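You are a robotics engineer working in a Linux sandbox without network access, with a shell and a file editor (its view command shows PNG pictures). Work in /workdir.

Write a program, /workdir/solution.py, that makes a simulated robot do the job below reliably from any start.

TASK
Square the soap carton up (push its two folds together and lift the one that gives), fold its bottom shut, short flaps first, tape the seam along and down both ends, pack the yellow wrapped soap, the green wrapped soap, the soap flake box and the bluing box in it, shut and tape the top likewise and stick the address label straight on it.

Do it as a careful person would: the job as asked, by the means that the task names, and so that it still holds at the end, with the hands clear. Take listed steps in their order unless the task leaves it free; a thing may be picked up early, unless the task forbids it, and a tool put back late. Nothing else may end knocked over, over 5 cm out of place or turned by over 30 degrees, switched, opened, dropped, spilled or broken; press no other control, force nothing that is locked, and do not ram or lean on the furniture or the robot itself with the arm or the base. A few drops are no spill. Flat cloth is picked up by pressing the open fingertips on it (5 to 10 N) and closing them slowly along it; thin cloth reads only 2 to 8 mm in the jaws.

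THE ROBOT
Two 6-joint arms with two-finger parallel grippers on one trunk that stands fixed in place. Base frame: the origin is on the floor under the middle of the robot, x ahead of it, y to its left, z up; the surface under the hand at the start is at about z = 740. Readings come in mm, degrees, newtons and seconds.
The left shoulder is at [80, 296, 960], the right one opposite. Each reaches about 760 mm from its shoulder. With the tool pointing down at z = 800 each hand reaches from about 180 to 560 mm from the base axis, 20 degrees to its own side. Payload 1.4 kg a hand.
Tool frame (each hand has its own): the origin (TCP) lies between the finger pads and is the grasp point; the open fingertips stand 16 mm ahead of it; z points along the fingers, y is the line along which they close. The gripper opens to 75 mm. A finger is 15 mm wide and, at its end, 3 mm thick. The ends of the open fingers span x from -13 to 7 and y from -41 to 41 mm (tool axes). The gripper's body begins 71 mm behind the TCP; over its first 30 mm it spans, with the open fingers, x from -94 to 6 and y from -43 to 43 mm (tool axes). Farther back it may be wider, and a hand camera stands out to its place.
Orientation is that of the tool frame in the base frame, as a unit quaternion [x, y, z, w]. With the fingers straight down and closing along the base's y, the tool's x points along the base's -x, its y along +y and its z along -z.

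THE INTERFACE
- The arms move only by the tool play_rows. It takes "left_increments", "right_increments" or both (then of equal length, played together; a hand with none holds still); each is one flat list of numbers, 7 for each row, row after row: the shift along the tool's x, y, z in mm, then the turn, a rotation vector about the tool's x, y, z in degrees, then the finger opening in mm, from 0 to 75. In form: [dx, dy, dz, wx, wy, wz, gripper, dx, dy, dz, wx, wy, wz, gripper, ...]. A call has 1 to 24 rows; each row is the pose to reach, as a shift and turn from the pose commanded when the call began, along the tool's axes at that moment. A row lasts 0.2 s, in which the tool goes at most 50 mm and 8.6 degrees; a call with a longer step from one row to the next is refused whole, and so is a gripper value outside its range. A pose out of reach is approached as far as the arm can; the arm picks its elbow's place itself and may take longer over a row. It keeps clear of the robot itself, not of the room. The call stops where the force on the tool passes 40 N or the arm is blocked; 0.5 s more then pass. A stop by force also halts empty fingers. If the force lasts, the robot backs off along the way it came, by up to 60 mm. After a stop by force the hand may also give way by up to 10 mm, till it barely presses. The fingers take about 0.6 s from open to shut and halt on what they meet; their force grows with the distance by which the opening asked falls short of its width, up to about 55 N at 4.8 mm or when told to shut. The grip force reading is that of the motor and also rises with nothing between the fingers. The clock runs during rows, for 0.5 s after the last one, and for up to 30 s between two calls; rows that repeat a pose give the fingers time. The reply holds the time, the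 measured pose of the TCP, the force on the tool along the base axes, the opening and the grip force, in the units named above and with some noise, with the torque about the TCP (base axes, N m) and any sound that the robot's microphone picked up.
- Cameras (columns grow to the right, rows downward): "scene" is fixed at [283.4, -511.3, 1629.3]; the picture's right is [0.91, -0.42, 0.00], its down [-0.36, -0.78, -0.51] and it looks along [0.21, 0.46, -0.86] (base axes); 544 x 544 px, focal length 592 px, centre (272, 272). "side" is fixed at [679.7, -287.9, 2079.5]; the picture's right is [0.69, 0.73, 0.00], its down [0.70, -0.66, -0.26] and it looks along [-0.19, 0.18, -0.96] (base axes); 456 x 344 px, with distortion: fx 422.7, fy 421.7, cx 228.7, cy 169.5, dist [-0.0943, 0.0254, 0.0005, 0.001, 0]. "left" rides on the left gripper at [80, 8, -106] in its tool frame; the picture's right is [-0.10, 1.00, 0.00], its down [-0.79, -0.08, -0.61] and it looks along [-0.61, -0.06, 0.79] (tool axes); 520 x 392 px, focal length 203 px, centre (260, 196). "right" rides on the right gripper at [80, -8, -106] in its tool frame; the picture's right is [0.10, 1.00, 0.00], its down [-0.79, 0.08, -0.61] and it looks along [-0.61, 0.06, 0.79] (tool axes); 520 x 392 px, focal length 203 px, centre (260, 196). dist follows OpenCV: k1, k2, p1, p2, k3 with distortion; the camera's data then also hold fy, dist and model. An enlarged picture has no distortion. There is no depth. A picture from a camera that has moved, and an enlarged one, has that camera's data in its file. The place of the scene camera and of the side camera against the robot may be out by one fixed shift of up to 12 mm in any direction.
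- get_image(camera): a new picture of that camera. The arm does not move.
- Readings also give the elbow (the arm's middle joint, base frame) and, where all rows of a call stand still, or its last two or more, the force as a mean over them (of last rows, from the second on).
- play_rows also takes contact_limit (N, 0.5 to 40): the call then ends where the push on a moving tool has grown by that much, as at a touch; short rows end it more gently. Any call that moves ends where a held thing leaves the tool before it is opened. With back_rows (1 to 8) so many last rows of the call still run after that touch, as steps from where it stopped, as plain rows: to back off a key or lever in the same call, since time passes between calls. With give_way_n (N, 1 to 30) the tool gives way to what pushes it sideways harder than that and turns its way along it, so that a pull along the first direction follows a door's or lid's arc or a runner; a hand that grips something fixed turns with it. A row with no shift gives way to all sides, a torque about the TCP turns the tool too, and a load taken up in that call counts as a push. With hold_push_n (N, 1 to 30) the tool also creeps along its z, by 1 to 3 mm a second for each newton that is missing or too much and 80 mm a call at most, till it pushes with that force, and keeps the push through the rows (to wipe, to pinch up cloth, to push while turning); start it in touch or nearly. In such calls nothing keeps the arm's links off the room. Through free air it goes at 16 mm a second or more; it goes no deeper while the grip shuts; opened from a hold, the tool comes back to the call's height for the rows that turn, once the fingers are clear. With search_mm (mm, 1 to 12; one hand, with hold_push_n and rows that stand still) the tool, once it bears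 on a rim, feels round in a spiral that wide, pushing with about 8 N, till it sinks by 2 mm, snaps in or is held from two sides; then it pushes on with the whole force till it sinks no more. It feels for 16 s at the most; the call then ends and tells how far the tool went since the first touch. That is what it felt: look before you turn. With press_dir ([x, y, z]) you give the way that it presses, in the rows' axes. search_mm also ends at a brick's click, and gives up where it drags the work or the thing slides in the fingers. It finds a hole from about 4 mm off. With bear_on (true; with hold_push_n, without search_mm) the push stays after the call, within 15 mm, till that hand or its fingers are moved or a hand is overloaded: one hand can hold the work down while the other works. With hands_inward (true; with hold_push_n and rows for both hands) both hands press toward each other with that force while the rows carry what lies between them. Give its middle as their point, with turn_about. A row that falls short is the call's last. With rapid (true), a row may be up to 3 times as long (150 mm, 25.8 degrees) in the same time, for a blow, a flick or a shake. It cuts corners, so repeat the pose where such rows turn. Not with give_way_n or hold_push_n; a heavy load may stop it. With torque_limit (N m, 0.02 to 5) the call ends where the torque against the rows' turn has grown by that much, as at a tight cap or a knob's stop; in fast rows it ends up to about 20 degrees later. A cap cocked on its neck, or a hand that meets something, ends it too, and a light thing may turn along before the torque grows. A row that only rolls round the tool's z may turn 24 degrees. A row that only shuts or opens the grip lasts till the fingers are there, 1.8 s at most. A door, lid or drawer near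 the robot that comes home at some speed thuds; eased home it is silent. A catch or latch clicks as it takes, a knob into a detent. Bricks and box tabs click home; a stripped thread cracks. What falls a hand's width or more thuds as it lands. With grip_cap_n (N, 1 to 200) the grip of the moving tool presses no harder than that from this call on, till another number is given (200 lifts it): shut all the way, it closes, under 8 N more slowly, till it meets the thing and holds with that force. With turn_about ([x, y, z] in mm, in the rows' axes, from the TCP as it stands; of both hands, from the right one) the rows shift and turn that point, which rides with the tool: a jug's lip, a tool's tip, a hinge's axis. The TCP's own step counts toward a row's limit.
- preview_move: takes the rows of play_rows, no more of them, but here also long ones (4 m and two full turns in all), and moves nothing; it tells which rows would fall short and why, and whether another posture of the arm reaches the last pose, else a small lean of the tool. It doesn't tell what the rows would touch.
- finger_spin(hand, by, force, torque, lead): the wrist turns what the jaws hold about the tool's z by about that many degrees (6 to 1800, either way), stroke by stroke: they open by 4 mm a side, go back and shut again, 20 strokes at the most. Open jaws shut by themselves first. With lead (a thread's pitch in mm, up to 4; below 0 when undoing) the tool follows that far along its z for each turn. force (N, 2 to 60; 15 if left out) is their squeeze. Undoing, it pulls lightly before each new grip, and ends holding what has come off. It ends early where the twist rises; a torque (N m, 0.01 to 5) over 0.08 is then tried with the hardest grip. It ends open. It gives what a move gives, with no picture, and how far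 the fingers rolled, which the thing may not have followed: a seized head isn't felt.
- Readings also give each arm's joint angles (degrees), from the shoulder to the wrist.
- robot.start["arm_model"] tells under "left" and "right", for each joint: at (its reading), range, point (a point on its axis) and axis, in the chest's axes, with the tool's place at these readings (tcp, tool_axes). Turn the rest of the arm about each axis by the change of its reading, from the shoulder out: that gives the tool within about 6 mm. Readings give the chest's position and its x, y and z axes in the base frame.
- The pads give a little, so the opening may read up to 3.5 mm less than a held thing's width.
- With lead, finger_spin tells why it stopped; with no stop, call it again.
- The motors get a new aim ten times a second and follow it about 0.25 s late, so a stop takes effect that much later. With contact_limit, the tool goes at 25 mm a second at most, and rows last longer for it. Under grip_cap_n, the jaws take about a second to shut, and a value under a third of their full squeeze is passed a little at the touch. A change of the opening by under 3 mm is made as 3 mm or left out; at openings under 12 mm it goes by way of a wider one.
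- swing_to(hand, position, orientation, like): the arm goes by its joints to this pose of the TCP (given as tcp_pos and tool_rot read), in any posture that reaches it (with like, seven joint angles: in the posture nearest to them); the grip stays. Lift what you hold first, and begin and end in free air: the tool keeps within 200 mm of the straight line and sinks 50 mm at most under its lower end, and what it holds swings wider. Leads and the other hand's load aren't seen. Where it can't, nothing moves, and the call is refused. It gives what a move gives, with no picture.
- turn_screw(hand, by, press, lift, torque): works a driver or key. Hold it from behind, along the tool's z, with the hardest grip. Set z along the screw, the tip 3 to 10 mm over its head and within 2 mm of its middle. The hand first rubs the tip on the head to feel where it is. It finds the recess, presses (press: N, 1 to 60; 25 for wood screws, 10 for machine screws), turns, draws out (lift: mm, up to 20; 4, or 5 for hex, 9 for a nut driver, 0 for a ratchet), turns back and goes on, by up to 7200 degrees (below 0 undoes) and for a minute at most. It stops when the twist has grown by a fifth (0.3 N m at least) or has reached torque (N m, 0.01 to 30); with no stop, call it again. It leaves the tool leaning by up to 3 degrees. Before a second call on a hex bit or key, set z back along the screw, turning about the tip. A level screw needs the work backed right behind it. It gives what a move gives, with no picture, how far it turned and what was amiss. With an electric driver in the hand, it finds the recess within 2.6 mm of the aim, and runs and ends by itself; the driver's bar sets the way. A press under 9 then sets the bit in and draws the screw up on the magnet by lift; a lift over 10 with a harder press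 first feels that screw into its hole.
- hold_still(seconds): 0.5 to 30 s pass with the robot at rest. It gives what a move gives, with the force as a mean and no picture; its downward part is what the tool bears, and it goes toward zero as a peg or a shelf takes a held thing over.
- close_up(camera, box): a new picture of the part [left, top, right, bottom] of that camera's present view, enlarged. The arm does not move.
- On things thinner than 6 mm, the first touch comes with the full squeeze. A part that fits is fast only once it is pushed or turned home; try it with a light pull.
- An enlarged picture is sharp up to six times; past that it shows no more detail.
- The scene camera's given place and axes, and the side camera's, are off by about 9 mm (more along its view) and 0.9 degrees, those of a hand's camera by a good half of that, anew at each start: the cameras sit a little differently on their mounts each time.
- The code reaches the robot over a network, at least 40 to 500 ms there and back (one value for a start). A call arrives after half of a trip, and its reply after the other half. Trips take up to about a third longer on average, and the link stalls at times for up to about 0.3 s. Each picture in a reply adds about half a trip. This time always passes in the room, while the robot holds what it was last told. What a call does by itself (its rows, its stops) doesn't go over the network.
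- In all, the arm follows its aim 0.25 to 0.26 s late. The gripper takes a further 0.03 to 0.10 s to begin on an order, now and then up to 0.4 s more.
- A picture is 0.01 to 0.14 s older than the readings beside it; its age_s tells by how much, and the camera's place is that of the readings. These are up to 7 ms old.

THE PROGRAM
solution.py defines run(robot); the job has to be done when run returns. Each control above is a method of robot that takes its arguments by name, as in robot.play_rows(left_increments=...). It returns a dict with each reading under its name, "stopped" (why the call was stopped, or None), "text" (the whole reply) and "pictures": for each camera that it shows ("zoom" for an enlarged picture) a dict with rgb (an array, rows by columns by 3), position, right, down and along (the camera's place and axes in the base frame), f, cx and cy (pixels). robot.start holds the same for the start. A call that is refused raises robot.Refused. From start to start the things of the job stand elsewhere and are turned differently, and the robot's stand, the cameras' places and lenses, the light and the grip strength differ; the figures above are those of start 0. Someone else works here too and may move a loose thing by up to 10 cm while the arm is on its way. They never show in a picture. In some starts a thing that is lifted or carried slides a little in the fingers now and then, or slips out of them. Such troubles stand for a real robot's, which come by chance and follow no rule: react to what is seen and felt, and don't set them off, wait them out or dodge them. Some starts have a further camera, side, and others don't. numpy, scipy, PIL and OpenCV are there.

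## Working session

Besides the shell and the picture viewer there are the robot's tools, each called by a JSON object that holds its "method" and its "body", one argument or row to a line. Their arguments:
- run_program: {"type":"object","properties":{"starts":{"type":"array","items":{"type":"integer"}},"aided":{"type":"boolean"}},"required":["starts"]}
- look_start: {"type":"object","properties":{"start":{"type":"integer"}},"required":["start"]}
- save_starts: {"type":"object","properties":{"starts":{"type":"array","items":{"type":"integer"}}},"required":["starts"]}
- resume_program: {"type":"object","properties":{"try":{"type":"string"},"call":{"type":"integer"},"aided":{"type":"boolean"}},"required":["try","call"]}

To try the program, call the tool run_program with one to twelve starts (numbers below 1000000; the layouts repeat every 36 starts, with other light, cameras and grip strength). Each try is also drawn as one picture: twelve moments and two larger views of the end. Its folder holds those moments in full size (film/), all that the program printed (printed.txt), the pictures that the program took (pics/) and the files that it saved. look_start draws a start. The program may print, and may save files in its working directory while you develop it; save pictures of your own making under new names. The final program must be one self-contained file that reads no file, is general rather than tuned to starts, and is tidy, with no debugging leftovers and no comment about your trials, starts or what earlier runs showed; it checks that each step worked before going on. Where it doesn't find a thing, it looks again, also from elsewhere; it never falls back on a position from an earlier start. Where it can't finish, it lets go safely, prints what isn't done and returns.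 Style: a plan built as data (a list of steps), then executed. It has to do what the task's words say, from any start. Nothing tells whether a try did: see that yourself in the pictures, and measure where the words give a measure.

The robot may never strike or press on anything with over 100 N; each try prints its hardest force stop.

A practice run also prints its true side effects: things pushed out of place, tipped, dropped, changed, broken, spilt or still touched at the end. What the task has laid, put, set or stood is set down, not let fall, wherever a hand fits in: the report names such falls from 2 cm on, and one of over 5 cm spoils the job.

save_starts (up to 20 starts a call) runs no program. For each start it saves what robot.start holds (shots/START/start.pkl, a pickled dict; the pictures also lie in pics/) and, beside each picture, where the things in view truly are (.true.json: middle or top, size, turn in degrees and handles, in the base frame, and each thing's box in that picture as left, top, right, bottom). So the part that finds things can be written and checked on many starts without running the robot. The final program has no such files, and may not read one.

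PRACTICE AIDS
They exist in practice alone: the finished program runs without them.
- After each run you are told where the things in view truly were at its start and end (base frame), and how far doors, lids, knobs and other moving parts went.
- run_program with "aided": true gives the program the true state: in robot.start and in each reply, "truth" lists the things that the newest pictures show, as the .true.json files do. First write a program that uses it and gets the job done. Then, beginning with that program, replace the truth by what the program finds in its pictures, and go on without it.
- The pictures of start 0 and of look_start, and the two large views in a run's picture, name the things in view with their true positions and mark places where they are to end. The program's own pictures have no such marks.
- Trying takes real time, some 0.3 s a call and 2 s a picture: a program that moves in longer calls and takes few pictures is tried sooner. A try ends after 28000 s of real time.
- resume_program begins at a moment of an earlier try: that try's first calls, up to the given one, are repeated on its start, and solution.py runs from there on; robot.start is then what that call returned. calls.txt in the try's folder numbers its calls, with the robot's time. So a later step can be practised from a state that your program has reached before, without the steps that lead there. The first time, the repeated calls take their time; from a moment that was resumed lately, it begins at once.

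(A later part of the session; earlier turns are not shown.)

```bash
cd /workdir; cat src/l_square.py src/o_tape.py
```

```text
# ---------------------------------------------------------------- making room and squaring the carton

PAD, PAD_NORMAL = vec(0, 7.7, 3), vec(0, cos(20), sin(20))
RAMP, LOW_RAMP = -32, -43


def at_fold(hand, front, across, height, lean, force=(0, 0), spin=0.0):
    """A closed hand with its fingertip (left) or the finger's outside (right) in the carton's middle plane."""
    point, axes = (TIP if hand == "left" else PAD), front.R @ rx(lean) @ DOWN @ turn(spin * PAD_NORMAL)
    pose = Pose(front((0, across, height)) - axes @ point, axes)
    return pushing(hand, pose, front.R @ vec(0, *force), point) if any(force) else pose


def at_corner(front, wall, spin, push=0.0, draw=0.0):
    """The right hand under the fold that rises, pushing along the right wall and drawing it round."""
    force = push * vec(cos(wall), -sin(wall)) + draw * vec(sin(wall), cos(wall))
    return at_fold("right", front, -114 - 170 * cos(wall) - 3 * sin(wall), 7.5 + 170 * sin(wall),
                   np.interp(wall, (35, 65, 90, 135), (0, -25, -28, -36)), force, np.interp(wall, (20, 70), (0, spin)))


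def corner_spin(rig, front):
    """The spin of the right hand that leaves its joints most room on the fold's way, and that room."""
    rooms = {spin: min(rig.room("right", at_corner(front, wall, spin)) for wall in (35, 70, 90, 110, 137))
             for spin in range(-60, 61, 10)}
    spin = max(rooms, key=lambda s: min(rooms[s], 15) - abs(s) / 20)
    return spin, rooms[spin]


def flat_block(front):
    return span(front, (-137, 137), (-292, 122), (0, 15))


def squaring_zone(front):
    """The space that carton and hands sweep in squaring and the quarter turn."""
    return [span(front, (-137, 165), (-292, 125), (0, 180)), span(front @ Pose((0, 120, 0), rx(43)), (-137, 137), (0, 175), (-4, 60)),
            span(front, (-12, 45), (120, 215), (0, 100)), span(front, (-20, 100), (130, 235), (28, 100)),
            span(front, (-12, 55), (-332, -290), (0, 100))]


def working_zone(work):
    return [span(work, (-150, 130), (-135, 135), (0, 250))]


def needed_room(job):
    """The space to be kept free; its last block is for handing goods over."""
    return squaring_zone(job.square_at) + working_zone(job.work) + [span(Pose(hand_over_spot(job)), (-55, 55), (-55, 55), (0, 50))]


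def drag_routes(start, goal):
    back = Pose((goal.p[0], *start.p[1:]), start.R)
    return [[start, goal], [start, back, goal], [start, Pose(back.p, goal.R), goal], [start, Pose(goal.p, start.R), goal]]


def drag_zone(route):
    return [flat_block(a.towards(b, share)) for a, b in zip(route, route[1:]) for share in (0.25, 0.5, 0.75, 1)]


def choose_places(job):
    """Where to square the carton, how to draw it there and where to work on it: in easy reach,
    clear of the feeder and the gun, and with few goods in the way."""
    rig, things, start = job.rig, job.things(), job.carton.front()
    fixed = np.vstack([block.dots() for block in things["feeder"] + things["gun"]])
    goods = [good.dots() for good in job.goods.values()]
    room_now = np.minimum(clearances(fixed, [flat_block(start)]) - 1, 15)

    def crowding(zone, wanted):
        return np.max(wanted - clearances(fixed, zone), initial=0) + 1.5 * sum(clearances(g, zone).min() < 12 for g in goods)

    def work_cost(work):
        off_table = max(0, job.table.near + 135 - work.p[0])
        return crowding(working_zone(work), 22) + math.dist(work.p[:2], (420, -175)) / 8 + off_table / 3

    job.work = min((Pose((x, y, TABLE), rz(35)) for x in range(385, 441, 11) for y in range(-215, -140, 10)), key=work_cost)
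    options = []
    for x, y, yaw in itertools.product(range(370, 441, 14), range(-246, -60, 16), (0, 4, 8)):
        front = Pose((x, y, TABLE), rz(yaw))
        cost = crowding(squaring_zone(front), 15) + max(0, job.table.near + 90 - x) + math.dist((x, y), (400, -170)) / 40
        options.append((cost, front))
    best = np.inf, None, None
    for cost, front in sorted(options, key=lambda option: option[0]):
        if cost > best[0]:
            break
        pressed = {"left": at_fold("left", front, 122, 0, RAMP, (-20, -12)), "right": at_fold("right", front, -286, 36, 0, (22, 0))}
        rooms = [rig.room(h, pose) for h, pose in pressed.items()] + [corner_spin(rig, front)[1]]
        cost += max(0, 10 - min(rooms)) * 1.5
        for route in drag_routes(start, front):
            best = min(best, (cost + crowding(drag_zone(route), room_now) + len(route) / 3, front, route), key=lambda b: b[0])
    cost, job.square_at, job.route = best
    job.zone = drag_zone(job.route) + needed_room(job)
    log('places', job.square_at.p, heading(job.square_at.R[:, 0]), 'route', len(job.route), 'work', job.work.p, 'cost %.1f %.1f' % (cost, work_cost(job.work)))  # DEV


def in_way(job, name):
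    return clearances(job.goods[name].dots(), job.zone[:-1]).min() < 8


def make_room(job):
    """Sets aside the goods that lie where the carton and the hands will need room."""
    choose_places(job)
    for _ in range(len(GOODS) + 2):
        names = [name for name in GOODS if in_way(job, name)]
        if not names:
            return
        shift_good(job, min(names, key=lambda name: PickPlan(job, name, "left").strain), False)
    raise Trouble("goods still lie in the way")


def gather_goods(job):
    """While the carton is still flat, fetches the goods that would be hard to reach beside the standing one."""
    job.zone, upright = needed_room(job), at_work(job, SHUT)
    for name in sorted(GOODS, key=lambda name: math.dist(job.goods[name].pose.p, arm_base("left"))):
        def hard():
            return in_way(job, name) or PickPlan(job, name, "left", carton=upright).strain > EASY

        if hard() and loosen(job, name) < FEASIBLE and hard() or in_way(job, name):
            shift_good(job, name, False)


def drag_plan(job, route):
    """For each hand, its pose on the flat carton as a function of the carton's place and of a gap."""
    presses = {}
    for hand, middle in (("left", 25), ("right", -175)):
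        def press(x, front, gap=0.0, middle=middle):
            point = front((limited(x[0], 105), middle + limited(x[1], 80), 11))
            return touching(leaning(front, *x[2:]), point, UP, gap)

        def stances(x):
            pressed = [Stance({hand: pushing(hand, press(x, front), (-2, 0, -7))}, commanded=True) for front in route[1:]]
            return pressed + [Stance({hand: press(x, front, gap)}, [span(front, (-137, 137), (-292, 122), (0, 10))])
                              for front in route for gap in (0, 35)]

        usual = (-10, 30, -5, 18, 0) if hand == "left" else (-10, 0, 0, -8, 0)
        x, left = tune(stances, usual, (40, 35, 12, 12, 30), job.obstacles("carton"), [(-70, 110, -30, -35 * SIDE[hand], 0)])
        log('  drag', hand, x, round(left, 1))  # DEV
        presses[hand] = functools.partial(press, x)
    return presses


def draw_near(job):
    """Slides the flat carton to where it is to be squared, under a fingertip of each hand."""
    rig = job.rig
    for attempt in range(3):
        if job.carton.wall > 10 or np.dot(job.carton.front().gap(job.square_at), (1, 4)) < 14 + 8 * attempt:
            return

        def plan():
            route = [job.carton.front()] + job.route[1:][-1 if attempt else 0:]
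            presses = drag_plan(job, route)
            return {h: presses[h](route[0], 35) for h in HANDS}, (route, presses)

        route, presses = approach(job, plan, dict.fromkeys(HANDS, 0))

        def pressing(front, toward):
            drags = {h: presses[h](toward)(TIP) - presses[h](front)(TIP) for h in HANDS}
            return {h: pushing(h, presses[h](front), 3 * d / (np.linalg.norm(d) + 0.5) - 7 * UP) for h, d in drags.items()}

        rig.both([{h: presses[h](route[0]) for h in HANDS}, pressing(route[0], route[0])], step=12, rest=1)
        rig.both([pressing(a.towards(b, k), a.towards(b, k + 0.1)) for a, b in zip(route, route[1:])
                  for k in np.linspace(0, 1, 5)], step=12, spin=3, rest=2)
        st(rig, 'dragged')  # DEV
        rig.both([pressing(route[-1], route[-1]), {h: presses[h](route[-1], 60) for h in HANDS}], step=15, rest=1)
        job.carton.pose = lying(route[-1], job.carton.wall)
        see_carton(job, reach=48, swing=12)
    raise Trouble("the flat carton does not come along")


def square_up(job):
    """Pushes the two folds together and lifts the right one, then leans the walls over so that they stay square."""
    rig = job.rig

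    def plan():
        front, wall = job.carton.front(), job.carton.wall
        right = at_fold("right", front, -308, 50, 0) if wall < 10 else at_corner(front, wall, 0).shifted(front.R @ (0, -25, 25))
        return {"left": at_fold("left", front, 160 + max(0, wall - 60), 50, RAMP if wall < 60 else LOW_RAMP), "right": right}, None

    approach(job, plan, dict.fromkeys(HANDS, 0))
    front, start = job.carton.front(), job.carton.wall
    spin = corner_spin(rig, front)[0]
    left, right = (functools.partial(at_fold, hand, front) for hand in HANDS)
    job.mishaps = [Carton(lying(front, wall), wall) for wall in (2, 20, 45, 70)]
    rig.both([{"left": left(135, 8, RAMP if start < 60 else LOW_RAMP),
               "right": right(-308, 20, 0) if start < 10 else at_corner(front, start, spin).shifted(front.R @ (0, -18, 6))}], step=20)
    if start < 10:
        rig.follow({"left": [left(128, 2, RAMP), left(122, 0, RAMP, (-6, -8)), left(122, 0, RAMP, (-7, -12))],
                    "right": [right(-297, 13, 0, (0, -2)), right(-290, 13, 0, (4, -1)), right(-290, 13, 0, (7, 0)),
                              right(-288, 36, 0, (8, 2))]}, step=8)
        rig.both([{"left": left(122, 0, RAMP, (-20, -12)), "right": right(-286, 36, 0, (22, 0))}], step=10, spin=3, rest=1)
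    rising = []
    for wall in np.r_[np.arange(max(15, start), 100, 5), 100]:
        push = np.interp(wall, (10, 25, 45, 80, 100), (20, 13, 7, 6, 8)) * (1 if start < 10 else min(1, (wall - start + 4) / 14))
        rising.append({"left": left(124, 0, np.interp(wall, (55, 95), (RAMP, LOW_RAMP)), (-push * max(0, cos(wall)) - 1.5, -6)),
                       "right": at_corner(front, wall, spin, push, 2)})
    rig.both(rising, step=14, spin=4, rest=1)
    dev_note(job, 'square')  # DEV
    job.carton = Carton(lying(front, 100), 100)
    rig.go("left", left(140, 16, LOW_RAMP), left(205, 110, LOW_RAMP))
    job.travel({"left": left(320, 190, -15)})
    rig.go("right", *[at_corner(front, wall, spin, 6, 1.8) for wall in np.linspace(105, 138, 7)], step=14)
    rig.wait(8)
    dev_note(job, 'over')  # DEV
    rig.go("right", *[at_corner(front, wall, spin, 3) for wall in np.linspace(138, 88, 8)],
           at_corner(front, 88, spin).shifted(front.R @ (0, -25, 30)), step=20)
    job.carton = Carton(lying(front, 88), 88)
    stand_back(job)
    see_carton(job, reach=32, swing=8)
    if abs(job.carton.wall - 90) > 9:
        raise Trouble("the carton has not come square")

# ---------------------------------------------------------------- taping

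FOR_TAPING = gun_grasp(178, 10, True)


def gun_strain(job, gun, grasp):
    lifted = gun.shifted(55 * UP)
    return worst([Stance({"right": p}, openings={"right": 52}) for p in (gun @ grasp, (gun @ grasp).backed(70), lifted @ grasp)],
                 job.obstacles("gun"))


def bearing(job, gun, force=(0, 0, 0)):
    """The pose to command so that the held gun stands at a pose, its roller pushing with a force."""
    grasp = job.holding["right"][1]
    pose = pushing("right", gun @ grasp, GUN_WEIGHT * UP, grasp.inv()(GUN_MIDDLE))
    return pushing("right", pose, force, grasp.inv().p)


def rolled(gun, roll):
    """The gun turned about its handle, and how high it then has to be lifted to rest on its edge."""
    return gun @ Pose((0, HANDLE_Y, 0), rx(roll)) @ Pose((0, -HANDLE_Y, 0)), 82 * abs(sin(roll)) * UP


def find_gun_again(job):
    """Whether the gun is still about where it was."""
    expected = job.gun
    pose = see_close(job, gun_model(), expected @ Pose(ROLL), 380, "right")
    job.gun = pose @ Pose(-ROLL) if pose else search(job, find_gun, "tape gun")
    return pose and np.dot(job.gun.gap(expected), (1, 2)) < 25


def take_gun(job, grasp, roll=0.0):
    rig = job.rig
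    job.travel({"right": (rolled(job.gun, roll)[0] @ grasp).backed(70)}, {"right": 52}, rest=2)
    if not find_gun_again(job):
        raise Trouble("the tape gun has been moved")
    gun, lift = rolled(job.gun, roll)
    close_in(rig, "right", gun @ grasp, 42)
    along, _, height = gun.inv()(rig.pose("right").p)
    rig.set_grip("right", 30, rest=1, grip_cap_n=200)
    rig.go("right", rig.aim["right"].shifted(lift / 2), grip=0, rest=4)
    if not 17 < rig.opening("right") < 29:
        raise Trouble("the fingers missed the tape gun's handle")
    job.take_up("right", "gun", Pose((along, HANDLE_Y, height), grasp.R), GUN_BALLS)


def release_gun(job, gun, roll=0.0):
    rig, pose = job.rig, rolled(gun, roll)[0] @ job.holding["right"][1]
    rig.go("right", pose.shifted(rolled(gun, roll)[1] / 2 - UP), step=10, rest=1)
    rig.set_grip("right", 52, may_stop=True)
    job.let_be("right", gun)
    rig.go("right", pose.backed(75), step=25)


def lay_gun(job, gun):
    job.travel({"right": bearing(job, gun.shifted(50 * UP))})
    job.rig.go("right", bearing(job, gun.shifted(8 * UP)), step=12)
    release_gun(job, gun)


def shift_gun(job, goal, slack=0.0):
    """Slides the gun to the goal, give or take the slack; where it lies far out, the hand leans and tips it."""
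    middle = Pose(GUN_MIDDLE)

    def eased(x):
        dx, dy, yaw = slack * np.tanh(x[4:])
        return goal @ middle @ Pose((dx, dy, 0), rz(0.75 * yaw)) @ middle.inv()

    def stances(x):
        return [Stance({"right": (rolled(gun, roll)[0] @ gun_grasp(*x[:2], False)).backed(back)}, openings={"right": 52})
                for gun, roll in ((job.gun, x[2]), (eased(x), x[3])) for back in (0, 70)]

    x, left = tune(stances, (232, 10, 0, 0, 0, 0, 0), (5, 12, 4, 2, 0.5, 0.5, 0.5), job.obstacles("gun"))
    log('  shift gun', x, round(left, 1), np.array(job.gun.gap(goal)))  # DEV
    take_gun(job, gun_grasp(*x[:2], False), x[2])
    first, last = (Pose.shifted(*rolled(gun, roll)) @ middle for gun, roll in ((job.gun, x[2]), (eased(x), x[3])))
    way = [first.towards(last, k) @ middle.inv() @ job.holding["right"][1] for k in np.linspace(0, 1, 6)]
    job.rig.go("right", *[pose.shifted(3 * UP) for pose in way], step=15, spin=6, rest=1)
    job.rig.settle("right", way[-1].shifted(UP), within=3, tries=2)
    release_gun(job, eased(x), x[3])


def handy_gun_pose(job, near):
    """The nearest pose in which the gun lies free and can be held as taping needs."""
    middle, others, best = Pose(GUN_MIDDLE), job.obstacles("gun") + working_zone(job.work), (np.inf, None)
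    changes = itertools.product(range(-140, 41, 20), range(-60, 161, 20), range(-12, 67, 6))
    for cost, x, y, yaw in sorted((math.hypot(x, y) / 25 + abs(yaw) / 12, x, y, yaw) for x, y, yaw in changes):
        if cost > best[0]:
            break
        gun = (near @ middle @ Pose(R=rz(yaw))).shifted((x, y, 0)) @ middle.inv()
        if job.rig.room("right", gun @ FOR_TAPING) < 0 or not job.table.holds(gun([ROLL, (-225, HANDLE_Y, 0)]), 10).all():
            continue
        crowded = max(0, 15 - clearances(placed(gun, GUN_BALLS), others).min())
        best = min(best, (cost + gun_strain(job, gun, FOR_TAPING) + crowded, gun), key=lambda option: option[0])
    if not best[1]:
        raise Trouble("no place to take the tape gun from")
    return best[1]


def ready_gun(job):
    for _ in range(3):
        if gun_strain(job, job.gun, FOR_TAPING) < 10:
            return
        shift_gun(job, handy_gun_pose(job, job.gun))
        find_gun_again(job)
    raise Trouble("the tape gun does not come to lie within reach")


def return_gun(job):
    for attempt in range(3):
        far, turned = (job.gun @ Pose(GUN_MIDDLE)).gap(job.gun_home @ Pose(GUN_MIDDLE))
        log('  gun from home', round(far), round(turned))  # DEV
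        if far < (38 if attempt else 25) and turned < (23 if attempt else 15):
            return
        shift_gun(job, job.gun_home, 22 / (1 + attempt / 2))
        find_gun_again(job)
    raise Trouble("the tape gun is not back in its place")


def far_hold(box, x, gap=0.0):
    """The closed left hand on the far flap, out of the gun's way."""
    return touching(leaning(box, *x[1:]), box((66, limited(x[0], 105), LONG_HINGE + BOARD / 2)), UP, gap)


def far_hold_plan(job):
    box = job.carton.pose
    guns = [gun_at(box, *place) for place in ((40, 12, 85), (123, 12, 46), (136, -56, 42), (165, -30, 46))]

    def stances(x):
        return [Stance({"left": far_hold(box, x), "right": gun @ FOR_TAPING}, carton_blocks(box, SHUT), {"right": 22},
                       placed(gun, GUN_BALLS)) for gun in guns]

    x, left = tune(stances, (60, 40, 40, -60), (60, 25, 25, 40), job.obstacles("carton", "gun"))
    log('  far hold', x, round(left, 1))  # DEV
    return functools.partial(far_hold, box, x)


def run_tape(job, across, hold):
    """Rolls the tape up the right end, along the seam and down the left end, and cuts it.
    The left hand keeps the flaps down: across the seam at first, then on the far flap."""
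    rig, box, top, steep, low = job.rig, job.carton.pose, -3.0, 86, 42

    def gun(along, height, rise, push=0.0, press=0.0):
        return bearing(job, gun_at(box, along, top + height, rise), box.R @ vec(0, push, -press))

    def roller():
        return (box.inv() @ rig.pose("right") @ job.holding["right"][1].inv()).p - (0, 0, LONG_HINGE + BOARD / 2)

    def holding(pose, push, press):
        return pushing("left", pose, box.R @ vec(0, push, -press))

    job.travel({"right": gun(-165, -45, steep)}, rest=1)
    dev_gun(job, 'ready')  # DEV
    rig.go("right", gun(-160, -54, steep), gun(-140, -54, steep), step=15)
    rig.both([{"right": gun(-135, -54, steep, 6), "left": holding(across, -2.5, 12)}], step=10, rest=1)
    right_end = roller()[1]
    dev_gun(job, 'wall')  # DEV
    rig.go("right", gun(right_end, -18, steep, 6), step=10)
    rig.heard.clear()
    rig.go("right", gun(right_end, 18, steep, 4.5), step=5)
    dev_gun(job, 'over')  # DEV
    rig.both([{"right": gun(right_end + 23, 24, steep), "left": holding(across, 0, 12)}], step=10)
    rig.go("right", gun(right_end + 25, 12, steep, 0.5, 5), step=8)
    dev_gun(job, 'down')  # DEV
    rig.go("right", gun(-25, 12, 90, 0.5, 5), step=14)
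    top += roller()[2] - ROLLER
    dev_gun(job, 'mid')  # DEV
    rig.go("left", across.shifted(25 * UP), step=25)
    job.travel({"left": hold(25)}, {"left": 0})
    rig.go("left", hold(), holding(hold(), 0, 9), step=12, rest=1)
    rig.go("right", gun(40, 12, 85, 0.5, 5), gun(112, 12, 48, 0.5, 5), step=14)
    dev_gun(job, 'end')  # DEV
    left_end = right_end + 2 * (HALF_LENGTH + BOARD / 2 + ROLLER) - 1
    for landing in (-8, -14):
        rig.go("right", gun(left_end + 4, 12, low, 0.5, 4), gun(left_end + 15, 8, low, 0, 2), step=6)
        dev_gun(job, 'drop')  # DEV
        rig.go("right", gun(left_end + 14, landing - 2, low), gun(left_end + 4, landing, low), step=8)
        dev_gun(job, 'off')  # DEV
        rig.both([{"right": gun(left_end, landing, low, -5.5), "left": holding(hold(), 2, 9)}], step=8, rest=1)
        dev_gun(job, 'wall2')  # DEV
        rig.go("right", gun(left_end, -40, low, -5.5), step=10)
        dev_gun(job, 'half')  # DEV
        if roller()[2] < -24:
            break
    whole = "rip" in rig.heard and "snap" not in rig.heard
    rig.go("right", gun(left_end, -60, low, -5.5), step=10, rest=1)
    dev_gun(job, 'bottom')  # DEV
    rig.both([{"right": gun(left_end + 8, -58, low), "left": holding(hold(), 0, 9)}], step=15)
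    dev_gun(job, 'c0')  # DEV
    rig.go("right", gun(left_end + 25, -50, 55), step=15)
    dev_gun(job, 'c1')  # DEV
    rig.go("left", hold(20), hold(20).shifted(box.R @ vec(45, 0, 45)), step=25)
    dev_gun(job, 'c2')  # DEV
    rig.go("right", gun(left_end + 45, 20, 55), gun(165, 65, 80), gun(60, 70, 90), step=25)
    dev_gun(job, 'cut')  # DEV
    return whole


def tape_shows(job):
    """Whether tape is seen all along the seam and well down both ends, more orange or shinier than the card beside it."""
    top, wall = LONG_HINGE + BOARD / 2, HALF_LENGTH + BOARD / 2
    spots = [(y, top) for y in np.linspace(-105, 105, 8)] + [(side * wall, top - depth) for side in (-1, 1) for depth in (14, 32)]
    points = job.carton.pose([[(x, y, z) for x in (-45, -9, 0, 9, 45)] for y, z in spots])
    normals = np.array([UP if z == top else np.sign(y) * job.carton.pose.R[:, 1] for y, z in spots])
    views, contrasts = job.rig.look_at(job.carton.pose.p, 380), []
    for view in views:
        logs = np.log(view.sample(cv2.blur(view.rgb, (3, 3)), points) + 8.0)
        excess = np.median(logs[:, 1:4], axis=1) - logs[:, [0, 4]].mean(1)
        contrast = np.maximum(excess[:, 0] - excess[:, 2], excess[:, 0])
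        behind = hidden(view.pose.p, points.reshape(-1, 3), job.carton.blocks()).reshape(points.shape[:2])
        rays = view.pose.p - points[:, 2]
        facing = (normals * rays).sum(1) > 0.17 * np.linalg.norm(rays, axis=1)
        contrasts.append(np.where((view.sees(points) & ~behind).all(1) & facing, contrast, -np.inf))
    log('  tape', *['%s %s' % (v.camera[0], np.round(100 * np.maximum(c, -0.99)).astype(int)) for v, c in zip(views, contrasts)])  # DEV
    keep(job, 'tape', views, job.carton.model(), job.carton.pose, 380)  # DEV
    best = np.max(contrasts, axis=0)
    return ((best > 0.12) | np.isinf(best)).all()


def tape(job):
    ready_gun(job)
    across, hold = press_flaps_shut(job), far_hold_plan(job)
    take_gun(job, FOR_TAPING)
    rest = job.gun
    job.rig.go("right", bearing(job, rest.shifted(60 * UP)), step=20)
    unbroken = run_tape(job, across, hold)
    job.pressing = False
    lay_gun(job, rest)
    stand_back(job)
    see_carton(job, reach=32, swing=10)
    if not (tape_shows(job) and unbroken):
        raise Trouble("the tape does not run the whole way")
```

```bash
cd /workdir; W=190 dev/lg 072 86 | head -150
```

```text
--- 0 find the things
calibrated {'left': 1651, 'right': 1264, 'scene': 140} 0.16925926502782754
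 table 332.5 342.5 carton [503.5 -180.2 740 ] -4.0 gun [686.5 -631.2 769 ] 8 label [689 79.8 815 ] {'bluin': [609.0, 104.0], 'green': [636.0, 197.0], 'soap ': [730.0, -51.0], 'yello': [463.0
 frame [-8.3 -1.4 0 ] -1.25 resid [0.3 0.6 0.6 1.1 1.3 2.7]
DONE 0 find the things call 20 t=53.0 real 116 cpu 35
--- 1 make room
places [426 -166 740] 0.0 route 2 work [440 -175 740] cost 1.3 11.7
DONE 1 make room call 21 t=55.6 real 120 cpu 37
--- 2 draw the flat carton near
 v0059_carton m=0.34 slr [496.8 -264.9 746.5] -4.3 moved 1 0.2 wall 2 err [-1.2 -2.5 -0.5] -0.2 TRUE [497.9 -262.4 747 ] yaw -4.1 top [100 -7 0] walls 2.0 {}
 LAG l 65 F 9.0 draw_near
 LAG l 70 F 8.8 draw_near
 dragged l t=68 p [418.3 -96.2 767.3] err [44 -27 47.5] [-9 -8.4 1.3] F [5.9 -0.8 6.5] op 0.0 room 19
 dragged r t=68 p [423.8 -344.8 769.2] err [33.8 -5.1 16.2] [-0.5 -7.5 -0.5] F [2.3 -0.6 7 ] op 0.0 room 45
 v0070_carton m=0.34 slr [434.8 -249.4 746.5] 1.5 moved 9 1.5 wall 2 err [-2.9 -1.9 -0.6] 0.4 TRUE [437.7 -247.5 747.1] yaw 1.0 top [100 2 0] walls 2.0 {}
DONE 2 draw the flat carton near call 32 t=73.8 real 148 cpu 42
--- 3 bring the goods within reach
 slide bluing left [-75 0 0] [-24.4 -3.2 -61 ] 1.5 1.3
 slide bluing right [-75 0 0] [-39.3 10.4 -104.8] 1.5 1.2
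 v0088_thing m=0.75 sr [612.2 102.2 756 ] moved 4 1.0 bluing box err [3.1 -2 0 ] -0.5 tilt 0
 LAG r 58 F 6.9 loosen
 on top l t=95 p [328.1 324.3 993.9] err [-1.6 0.7 -2.4] [0.1 0.3 -0 ] F [2.2 -0.5 0.1] op 0.0 room 14
 on top r t=95 p [607.5 96.8 782.1] err [18.7 14.5 37.5] [4.2 -5.2 -0.3] F [2.4 2.1 6.1] op 0.0 room 16
 LAG r 56 F 5.3 loosen
 slid l t=98 p [328 324.4 993.9] err [-1.7 0.8 -2.4] [0.1 0.3 -0 ] F [1.2 0.3 0.6] op 0.0 room 14
 slid r t=98 p [534.3 98.3 783.9] err [33.6 15.8 42.8] [5.8 -7.3 -2.1] F [4.2 2 2.6] op 0.0 room 12
 v0100_thing m=0.80 sr [544.5 103 756 ] moved 7 0.2 bluing box err [2.3 -1.7 0 ] -0.7 tilt 0
 v0110_thing m=0.86 sl [541 103.8 756 ] moved 4 2.0 bluing box err [-1.2 -0.9 0 ] 1.3 tilt 0
 put l t=129 p [372.3 244.5 763.4] err [-1.4 0.5 2.2] [0.2 -0.2 -0.1] F [-2.8 0.6 5.8] op 45.6 room 39
 put r t=129 p [314.6 -383.1 994.4] err [-2.9 0.6 -1.9] [0.2 0.5 -0.1] F [3.6 -0.3 0.7] op 0.0 room 17
 slide soap f right [-120 0 0] [-60.9 5 -37.1] 158.9 0.5
 v0144_thing m=0.64 sr [730.5 -51 759 ] moved 1 0.0 soap flake box err [0.7 -0.6 0 ] 0.2 tilt 0
 LAG r 62 F 7.0 loosen
 on top l t=151 p [372.1 246.4 838 ] err [0.9 0.9 -0.2] [0.3 -0.2 0.1] F [0.5 -0.4 -2.4] op 67.7 room 39
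 on top r t=151 p [724.5 -54.9 786.1] err [21.8 9.5 43.2] [2.7 -7.1 -0.2] F [-4.3 -2.6 4.9] op 0.0 room 14
 slid l t=155 p [372.1 246.3 838.1] err [0.8 0.9 -0.1] [0.2 -0.3 0.1] F [0.2 -0.5 -1.7] op 67.7 room 39
 slid r t=155 p [584.4 -63.2 754.9] err [11.6 0.9 12.2] [1.3 -2.7 -1 ] F [2.8 0.9 0 ] op 0.0 room 56
 v0158_thing m=0.07 sr [598.8 -24.5 759 ] moved 29 9.7 soap flake box err [-128.1 25.9 0 ] -9.4 tilt 0
 searched soap flake box 0.6059573864270151
 slide soap f right [-120 0 0] [-60.8 4.4 -31 ] 157.5 0.3
 v0169_thing m=0.59 sr [727.8 -52.5 759 ] moved 1 1.5 soap flake box err [0.9 -2.1 0 ] -0.5 tilt 0
 LAG r 61 F 6.8 loosen
 on top l t=176 p [373.3 246.4 839.3] err [2 1 1.1] [0.1 -0.3 0.2] F [0.3 -0.4 -1.6] op 67.7 room 39
 on top r t=176 p [721.6 -56.9 786.2] err [21.7 8.6 42.6] [2.7 -6.9 0.1] F [-4 -1.3 5.3] op 0.0 room 16
 slid l t=180 p [373.4 246.4 839.4] err [2.1 1 1.2] [0.2 -0.4 0.2] F [0.4 0.2 -1.6] op 67.7 room 39
 slid r t=180 p [579.8 -62.7 755.1] err [9.7 2.5 11.6] [1.4 -2.1 -0.8] F [3.2 1.3 -0.4] op 0.0 room 56
 v0182_thing m=0.05 sr [599.8 -30.5 759 ] moved 23 1.3 soap flake box err [-127.1 19.9 0 ] 0.8 tilt 0
 searched soap flake box 0.6485059176114399
 slide soap f right [-120 0 0] [-51.7 14.7 -83.7] 159.4 1.2
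 v0194_thing m=0.20 sr [724.8 -78.8 759 ] moved 25 0.2 soap flake box err [23 23.1 0 ] -0.7 tilt 0
 searched soap flake box 0.6698706066343343
 slide soap f left [-90.9 52.5 0 ] [-71.3 -26.7 89.3] 161.3 12.5
 slide soap f right [-90.9 52.5 0 ] [-48.4 2.6 -40.4] 161.3 0.0
 v0206_thing m=0.72 sr [702.5 -103.8 759 ] moved 1 0.0 soap flake box err [0.8 -1.9 0 ] -0.8 tilt 0
 LAG r 55 F 5.4 loosen
 on top l t=214 p [373.7 246.5 840.1] err [2.4 1.1 1.9] [0.2 -0.6 0.1] F [0.9 -0.1 -0.2] op 67.7 room 39
 on top r t=214 p [698.3 -108.7 788.9] err [21.8 6.7 34.7] [2.2 -6.3 0.2] F [1.3 -0.5 5.2] op 0.0 room 19
 slid l t=217 p [374 246.7 839.9] err [2.7 1.3 1.7] [0.2 -0.6 0.1] F [1 -0.5 0.3] op 67.7 room 39
 slid r t=217 p [583.1 -60.5 756.6] err [8.6 -3 3.4] [0.1 -1.7 -1.1] F [4.8 0.3 -1.1] op 0.0 room 53
 v0220_thing m=0.08 sr [635.1 -45.3 759 ] moved 24 7.1 soap flake box err [-66.7 56.6 0 ] 6.3 tilt 0
 searched soap flake box 0.5966014050305875
 slide soap f right [-90.9 52.5 0 ] [-48.9 2.9 -35.3] 161.9 0.0
 v0233_thing m=0.74 sr [701.8 -103.8 759 ] moved 3 0.0 soap flake box err [0 -1.9 0 ] -0.0 tilt 0
 LAG r 54 F 4.9 loosen
 on top l t=240 p [374.2 246.8 840.2] err [2.9 1.4 2 ] [0.2 -0.7 0.1] F [1 0 -1.4] op 67.7 room 39
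 on top r t=240 p [696.2 -110 789.1] err [20.8 4.8 34.7] [2 -5.7 -0.2] F [-0.4 -1.1 4.8] op 0.0 room 19
STOP ['stops so far: 1, the hardest at 40 N', 'stopped in row 10 (right hand): the force on the tool passed its limit at 40 N (the readings are from after the stop); the commanded pose is no
 LAG r 62 F 2.7 loosen
TROUBLE bring the goods within reach stopped: stopped in row 10 (right hand): the force on the tool passed its limit at 40 N (the readings are from after the stop); the commanded pose is now
 l t=243 p [374.3 246.5 840.2] err [3 1.1 2 ] [0.3 -0.7 0.1] F [0.6 0 -0.4] op 67.7 room 39
 r t=243 p [630.8 -76.8 757.7] err [0 0 0] [0 0 0] F [2.5 0.8 -0.6] op 0.0 room 39
 weak 0.05
 v0253_carton m=0.31 slr [394.8 -280.7 746.5] 22.5 moved 51 21.0 wall 2 err [-2.4 -4.9 -0.5] 0.2 TRUE [397.1 -275.7 747 ] yaw 22.3 top [93 38 0] walls 2.0 {}
 slide soap f right [-155.9 90 0 ] [-46 4.3 -51 ] 66.8 1.0
 v0274_thing m=0.73 sr [701.8 -102.2 759 ] moved 2 0.7 soap flake box err [0 -0.4 0 ] 0.7 tilt 0
 LAG r 55 F 5.0 loosen
 on top l t=281 p [345.5 64.2 1085.3] err [0.5 -0.8 0.3] [-0.4 -0.1 0.5] F [0.9 0 -0.7] op 67.7 room 26
 on top r t=281 p [697.4 -107.8 789.4] err [21.5 6.4 34.9] [2 -5.9 -0.2] F [-0.1 -0.9 4.9] op 0.0 room 16
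STOP ['stops so far: 2, the hardest at 40 N', 'stopped in row 9 (right hand): the force on the tool passed its limit at 40 N (the readings are from after the stop); the commanded pose is now
 LAG r 138 F 1.4 loosen
TROUBLE bring the goods within reach stopped: stopped in row 9 (right hand): the force on the tool passed its limit at 40 N (the readings are from after the stop); the commanded pose is now 
 l t=283 p [345.7 64.6 1085.1] err [0.7 -0.4 0.1] [-0.4 -0.1 0.5] F [-0.1 0 -0.3] op 67.7 room 26
 r t=283 p [631 -80.8 757.2] err [0 0 0] [0 0 0] F [0.9 0.9 -0.6] op 0.0 room 37
 v0290_carton m=0.36 slr [396.2 -279.9 746.5] 22.2 moved 2 0.2 wall 2 err [-0.9 -4.2 -0.5] -0.0 TRUE [397.1 -275.7 747 ] yaw 22.3 top [93 38 0] walls 2.0 {}
 slide soap f left [-155.9 90 0 ] [-69.3 -27.4 93.9] 65.3 10.7
 slide soap f right [-155.9 90 0 ] [-42.5 50.4 -78.9] 65.3 1.5
 v0307_thing m=0.69 sr [701.8 -103.8 759 ] moved 2 1.5 soap flake box err [0 -1.9 0 ] -0.8 tilt 0
 on top l t=313 p [349 66.4 1078.3] err [4 1.4 -6.7] [0.1 0.5 1.6] F [-2 0.5 -0.9] op 67.7 room 20
 on top r t=313 p [692.9 -97.2 787.6] err [15.9 5.9 35.2] [1.8 -5.7 -0.9] F [-5.5 -2.4 5 ] op 0.0 room 15
 slid l t=318 p [349.2 66.3 1078.5] err [4.2 1.3 -6.5] [0.1 0.6 1.4] F [-1.4 -1.3 -1 ] op 67.7 room 20
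 slid r t=318 p [540.6 -7.4 790.9] err [21.4 0 31.4] [1.8 -7 -2.8] F [3.5 1.6 3 ] op 0.0 room 25
 v0321_thing m=0.48 sr [551.6 -15.8 759 ] moved 6 0.7 soap flake box err [0.1 -0.2 0 ] -0.5 tilt 0
 v0331_thing m=0.49 sl [553.9 -16.5 759 ] moved 2 3.0 soap flake box err [2.3 -0.9 0 ] 2.5 tilt 0
 put l t=356 p [563.3 103.5 762.9] err [0.8 5.2 0.3] [0 0 1] F [-3.8 2.4 2.7] op 51.1 room 59
 put r t=356 p [316.2 -383.3 994.7] err [-1.3 0.4 -1.6] [0.3 0.5 -0.1] F [1.9 -0.2 1.2] op 0.0 room 17
DONE 3 bring the goods within reach call 170 t=361.1 real 522 cpu 146
--- 4 square the carton up
 v0364_carton m=0.26 slr [395.5 -279.9 746.5] 22.2 moved 1 0.0 wall 2 err [-1.6 -4.2 -0.5] -0.0 TRUE [397.1 -275.7 747 ] yaw 22.3 top [93 38 0] walls 2.0 {}
 LAG l 119 F 25.5 square_up
 LAG r 109 F 19.1 square_up
 LAG r 55 F 13.3 square_up
 LAG r 108 F 25.0 square_up
 square l t=381 p [298.2 -44.2 716.9] err [-3.1 13.8 -8.5] [3.2 0.9 1.1] F [-7.5 5.8 15.1] op 0.0 room 42
 square r t=381 p [420.2 -357 959.4] err [27.3 -81.3 59.6] [-19.8 -8.6 -3.2] F [8.6 -20.4 11.7] op 0.0 room 33
 square TRUE [360.2 -203.4 845.5] yaw 21.3 top [89 43 13] walls 2.2 {}
 over l t=396 p [242.3 97.9 939.8] err [1.4 -0.7 -4.7] [0.3 0.5 1.1] F [-1.3 -0.8 -2.1] op 0.0 room 33
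 over r t=396 p [360.2 -201 857.6] err [-1.7 -0.4 -1.2] [0 0.3 -0 ] F [-1.8 -1.7 -0.1] op 0.0 room 32
 over TRUE [368.6 -171.6 747 ] yaw 24.8 top [91 42 0] walls 2.0 {}
 weak 0.08
 v0406_carton m=0.08 slr [402.5 -214.8 823.9] 24.2 moved 40 2.0 wall 109 err [33.9 -43.2 76.9] -0.6 TRUE [368.6 -171.6 747 ] yaw 24.8 top [91 42 0] walls 2.0 {}
 weak 0.08
 v0438_carton m=0.08 slr [402.5 -215.6 823.9] 24.0 moved 40 1.8 wall 109 err [33.9 -44 76.9] -0.8 TRUE [368.6 -171.6 747 ] yaw 24.8 top [91 42 0] walls 2.0 {}
TROUBLE square the carton up the carton is not to be seen as it should stand [('square_up', 1962), ('see_carton', 1426)]
 l t=438 p [347.6 66.3 1078.1] err [2.6 1.3 -6.9] [0.2 0.7 1.4] F [-1.1 -0.6 -0.5] op 0.0 room 18
 r t=438 p [251.7 -354.4 951.2] err [-2.5 0.8 -0.8] [-0.1 0.5 -0 ] F [0.8 -1.5 0.4] op 0.0 room 17
 weak 0.08
 v0472_carton m=0.08 slr [401.7 -215.6 824.6] 24.3 moved 39 2.1 wall 108 err [33.1 -44 77.6] -0.5 TRUE [368.6 -171.6 747 ] yaw 24.8 top [91 42 0] walls 2.0 {}
 weak 0.08
 v0503_carton m=0.08 slr [401.7 -214.1 823.9] 24.9 moved 39 2.6 wall 109 err [33.1 -42.5 76.9] 0.1 TRUE [368.6 -171.6 747 ] yaw 24.8 top [91 42 0] walls 2.0 {}
TROUBLE look again the carton is not to be seen as it should stand [('look_again', 2689), ('see_carton', 1426)]
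 l t=504 p [347.2 64.7 1078.1] err [2.2 -0.3 -6.9] [0.3 0.8 1 ] F [0 1.1 -1.2] op 0.0 room 18
 r t=504 p [254.9 -356.2 952.7] err [0.8 -0.9 0.6] [0.1 -0.2 0.1] F [0.5 2.3 -0.3] op 0.0 room 17
 weak 0.15
 v0541_carton m=0.15 slr [392.5 -222.8 825.2] 24.4 moved 34 2.1 wall 106 err [23.9 -51.2 78.2] -0.4 TRUE [368.6 -171.6 747 ] yaw 24.8 top [91 42 0] walls 2.0 {}
 weak 0.08
 v0577_carton m=0.08 slr [402.2 -215.6 824.6] 23.8 moved 40 1.6 wall 108 err [33.6 -44 77.6] -1.0 TRUE [368.6 -171.6 747 ] yaw 24.8 top [91 42 0] walls 2.0 {}
TROUBLE square the carton up the carton is not to be seen as it should stand [('square_up', 1933), ('approach', 1454), ('see_carton', 1426)]
 l t=578 p [347.2 66.1 1078.3] err [2.2 1.1 -6.7] [0.4 0.7 1.2] F [-1.1 -1.3 -2 ] op 0.0 room 18
 r t=578 p [252 -354.5 951.8] err [-2.1 0.7 -0.3] [-0.1 0.2 0.3] F [1.7 -2 1.1] op 0.0 room 17
 weak 0.08
 v0611_carton m=0.08 slr [401 -213.3 825.2] 24.0 moved 38 1.8 wall 106 err [32.4 -41.7 78.2] -0.8 TRUE [368.6 -171.6 747 ] yaw 24.8 top [91 42 0] walls 2.0 {}
 weak 0.07
 v0643_carton m=0.07 slr [403.2 -214.1 825.2] 23.4 moved 40 1.2 wall 106 err [34.6 -42.5 78.2] -1.4 TRUE [368.6 -171.6 747 ] yaw 24.8 top [91 42 0] walls 2.0 {}
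TROUBLE look again the carton is not to be seen as it should stand [('look_again', 2689), ('see_carton', 1426)]
 l t=643 p [347.3 66 1082.2] err [2.3 1 -2.8] [0.1 0.2 0.9] F [-1 -0.4 -1.5] op 0.0 room 18
 r t=643 p [255.4 -356.3 952.9] err [1.3 -1 0.8] [-0.2 -0.3 -0.2] F [-0.2 0.7 -0.2] op 0.0 room 17
 weak 0.15
 v0680_carton m=0.15 slr [391.7 -221.3 824.6] 24.4 moved 32 2.1 wall 108 err [23.1 -49.7 77.6] -0.4 TRUE [368.6 -171.6 747 ] yaw 24.8 top [91 42 0] walls 2.0 {}
 weak 0.08
 v0717_carton m=0.08 slr [401.5 -214.8 825.2] 23.2 moved 39 1.0 wall 106 err [32.9 -43.2 78.2] -1.6 TRUE [368.6 -171.6 747 ] yaw 24.8 top [91 42 0] walls 2.0 {}
TROUBLE square the carton up the carton is not to be seen as it should stand [('square_up', 1933), ('approach', 1454), ('see_carton', 1426)]
 l t=718 p [347.2 66.3 1077.9] err [2.2 1.3 -7.1] [0.3 0.7 1.4] F [-0.9 -0.5 -2.2] op 0.0 room 18
 r t=718 p [253 -354.7 951.3] err [-1.2 0.6 -0.7] [-0.1 0.3 0.2] F [2 -2.6 -0.2] op 0.0 room 17
 weak 0.08
 v0751_carton m=0.08 slr [401.7 -214.8 823.9] 24.6 moved 39 2.4 wall 109 err [33.1 -43.2 76.9] -0.2 TRUE [368.6 -171.6 747 ] yaw 24.8 top [91 42 0] walls 2.0 {}
 weak 0.08
 v0782_carton m=0.08 slr [401 -213.3 825.2] 24.0 moved 38 1.8 wall 106 err [32.4 -41.7 78.2] -0.8 TRUE [368.6 -171.6 747 ] yaw 24.8 top [91 42 0] walls 2.0 {}
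TROUBLE look again the carton is not to be seen as it should stand [('look_again', 2689), ('see_carton', 1426)]
 l t=783 p [347.2 65.8 1081.1] err [2.2 0.8 -3.9] [0 0.2 1.3] F [0.5 -0.4 -1 ] op 0.0 room 18
 r t=783 p [254.6 -355.9 952.8] err [0.4 -0.6 0.8] [-0.2 -0.2 0.1] F [-0.3 2 -0.5] op 0.0 room 17
```

```bash
cd /workdir; for s in 107 112 101; do echo == $s; W=170 dev/lg 072 $s | grep -E -A1 "slide|on top r|on top l|slid " | grep -vE "^--$|LAG" | head -40; done
```

```text
== 107
 slide bluing left [-101.4 27.2 0 ] [-54.1 -15.5 91.8] 99.9 1.4
 slide bluing right [-101.4 27.2 0 ] [-49 1.7 -11.7] 99.9 0.0
 v0117_thing m=0.85 sr [690.2 -66.2 756 ] moved 1 0.0 bluing box err [1 -0.5 0 ] 0.1 tilt 0
 on top l t=124 p [329.9 321.6 993.2] err [0.1 -2 -3.1] [0.2 0.3 -0.1] F [3.2 -0.4 0.7] op 0.0 room 17
 on top r t=124 p [682.7 -69.7 784.9] err [22.2 7.2 35.3] [2.3 -6.1 -0.1] F [-4.7 -1.3 4.6] op 0.0 room 16
 slid l t=128 p [329.6 321.7 993.2] err [-0.1 -1.9 -3.1] [0.2 0.3 -0.1] F [2.5 -1.1 1.1] op 0.0 room 17
 slid r t=128 p [560.9 -47.1 757.2] err [13.2 0.8 8.8] [0.8 -3.1 -1.1] F [5 1.3 -0.8] op 0.0 room 56
 v0130_thing m=0.25 sr [579.6 -18.6 756 ] moved 22 23.8 wrapped soap err [28.6 -59.5 -3 ] 86.3 tilt 0
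 slide bluing left [-101.4 27.2 0 ] [-50.4 -23.2 107.3] 98.0 1.9
 slide bluing right [-101.4 27.2 0 ] [-48.4 4.8 -21.6] 98.0 0.0
 v0160_thing m=0.83 sr [691 -67 756] moved 4 1.0 bluing box err [1.8 -1.3 0 ] 0.1 tilt 0
 on top l t=166 p [355.2 92.7 988.7] err [-1.9 -0.1 -2.7] [0.2 0.4 -0.2] F [3.4 -0.1 0.7] op 75.0 room 13
 on top r t=166 p [683.3 -67.9 785.1] err [22.1 9.9 35.4] [2.5 -6.4 0.1] F [0.3 0 4.4] op 0.0 room 16
 slid l t=170 p [355 92.7 988.7] err [-2.1 -0.1 -2.7] [0.2 0.4 -0.2] F [2.7 -0.8 -0.2] op 75.0 room 13
 slid r t=170 p [561.9 -48.7 757.3] err [13.5 -0 8.9] [0.8 -3.1 -0.9] F [4.8 2.1 -0.4] op 0.0 room 56
 v0172_thing m=0.19 sr [573.6 -25.8 756 ] moved 21 29.7 wrapped soap err [22.6 -66.7 -3 ] 80.4 tilt 0
 slide bluing left [-115.9 31.1 0 ] [-56.6 -24.9 90.1] 91.6 2.3
 v0185_thing m=0.79 sl [690 -66.2 756 ] moved 6 1.0 bluing box err [0.8 -0.5 0 ] 0.1 tilt 0
 on top l t=192 p [678.1 -59.8 780.4] err [21.7 -13.5 49 ] [-5 -7.2 0.5] F [-2.3 1.6 5.5] op 0.0 room 19
 on top r t=192 p [315.8 -383.6 997.7] err [-1.7 0 1.4] [-0.1 0.2 0.1] F [2.6 0 0.4] op 0.0 room 15
 slid l t=196 p [562.6 -28.3 783.1] err [29.1 -15.4 51 ] [-6.8 -8.3 1.6] F [4 -1.7 2.7] op 0.0 room 37
 slid r t=196 p [315.4 -383.8 997.6] err [-2.1 -0.1 1.3] [-0.1 0.2 0.1] F [2.1 1 0.6] op 0.0 room 15
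 v0198_thing m=0.38 sl [575.6 -13.9 756 ] moved 21 21.9 bluing box err [-33.6 30 0 ] -21.7 tilt 0
 slide bluing left [-45 0 0] [-30.8 2.5 106 ] 81.7 1.9
 slide bluing right [-45 0 0] [-35.2 2.3 5.4] 81.7 0.0
 v0211_thing m=0.87 sr [611 -44.8 756 ] moved 4 0.0 bluing box err [1.8 -0.8 0 ] 0.1 tilt 0
 on top l t=218 p [331.6 323.4 998.5] err [1.9 -0.2 2.2] [0.2 -0.4 0 ] F [2.3 -0.7 0.2] op 0.0 room 17
 on top r t=218 p [605.4 -42.5 787.3] err [15.9 9.1 25.7] [1.9 -4.4 0.3] F [1.3 1.3 6.7] op 0.0 room 21
 slid l t=221 p [331.6 323.5 998.5] err [1.9 -0.1 2.2] [0.2 -0.4 0 ] F [1.4 0.2 -0.5] op 0.0 room 17
 slid r t=221 p [563.2 -42.6 788.3] err [32.6 10.2 31.5] [2.7 -7.3 -0.5] F [5.8 1 3.4] op 0.0 room 42
 v0223_thing m=0.88 sr [572.5 -47 756 ] moved 7 1.0 bluing box err [2.3 -1.9 0 ] 1.1 tilt 0
== 112
 slide soap f left [-74.2 74.2 0 ] [-45.6 2.6 28.2] 66.6 0.6
 v0169_thing m=0.68 sl [598.2 -78.2 759 ] moved 1 2.2 soap flake box err [1.3 0.5 0 ] 1.8 tilt 0
 on top l t=175 p [599.1 -73.6 791 ] err [18.8 -14.1 33.2] [-4.1 -5.2 -0.2] F [-2.4 2 4.3] op 0.0 room 16
 on top r t=175 p [386.8 -407.2 825.7] err [-0 -0.3 -1.2] [0.1 0.1 -0.3] F [-0.8 0.1 -1.1] op 0.0 room 33
 slid l t=179 p [496.9 13.7 757.5] err [0.8 -8.1 1.4] [-1.5 -0.2 -1.2] F [3.8 -4.5 -1.3] op 0.0 room 62
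 slid r t=179 p [386.7 -407.1 825.9] err [-0.1 -0.2 -1 ] [0.1 0 -0.3] F [-1 -0.1 -1.7] op 0.0 room 33
 v0181_thing m=0.17 sl [546 -3.3 759 ] moved 22 14.5 soap flake box err [3.7 39.4 -7 ] 21.3 tilt 90
 slide soap f left [-53 53 0] [-21.6 1.3 91.9] 9.4 0.8
 slide soap f right [-53 53 0] [-21.8 0 0 ] 9.4 0.0
 v0195_thing m=0.76 sr [543.5 -44 766 ] moved 2 1.6 soap flake box err [1.2 -1.4 0 ] -0.5 tilt 90
 on top l t=202 p [328.7 323.4 994.7] err [-1 -0.2 -1.6] [0.1 0.5 0.1] F [2.3 -1 1.1] op 0.0 room 17
 on top r t=202 p [546.6 -46.7 808.3] err [10.8 5.8 18.6] [1.5 -2.9 -0 ] F [1.5 1.5 4.7] op 0.0 room 19
 slid l t=205 p [328.6 323.5 994.7] err [-1.1 -0.1 -1.6] [0.1 0.5 0.1] F [2.4 0.2 0.6] op 0.0 room 17
 slid r t=205 p [495.6 7.4 809.7] err [21.7 -0.8 19.9] [1 -4.6 -0.7] F [5.7 1.5 4.1] op 0.0 room 29
 v0207_thing m=0.69 sr [495.5 6.8 766 ] moved 5 0.8 soap flake box err [2 -0.8 0 ] -1.3 tilt 90
== 101
```

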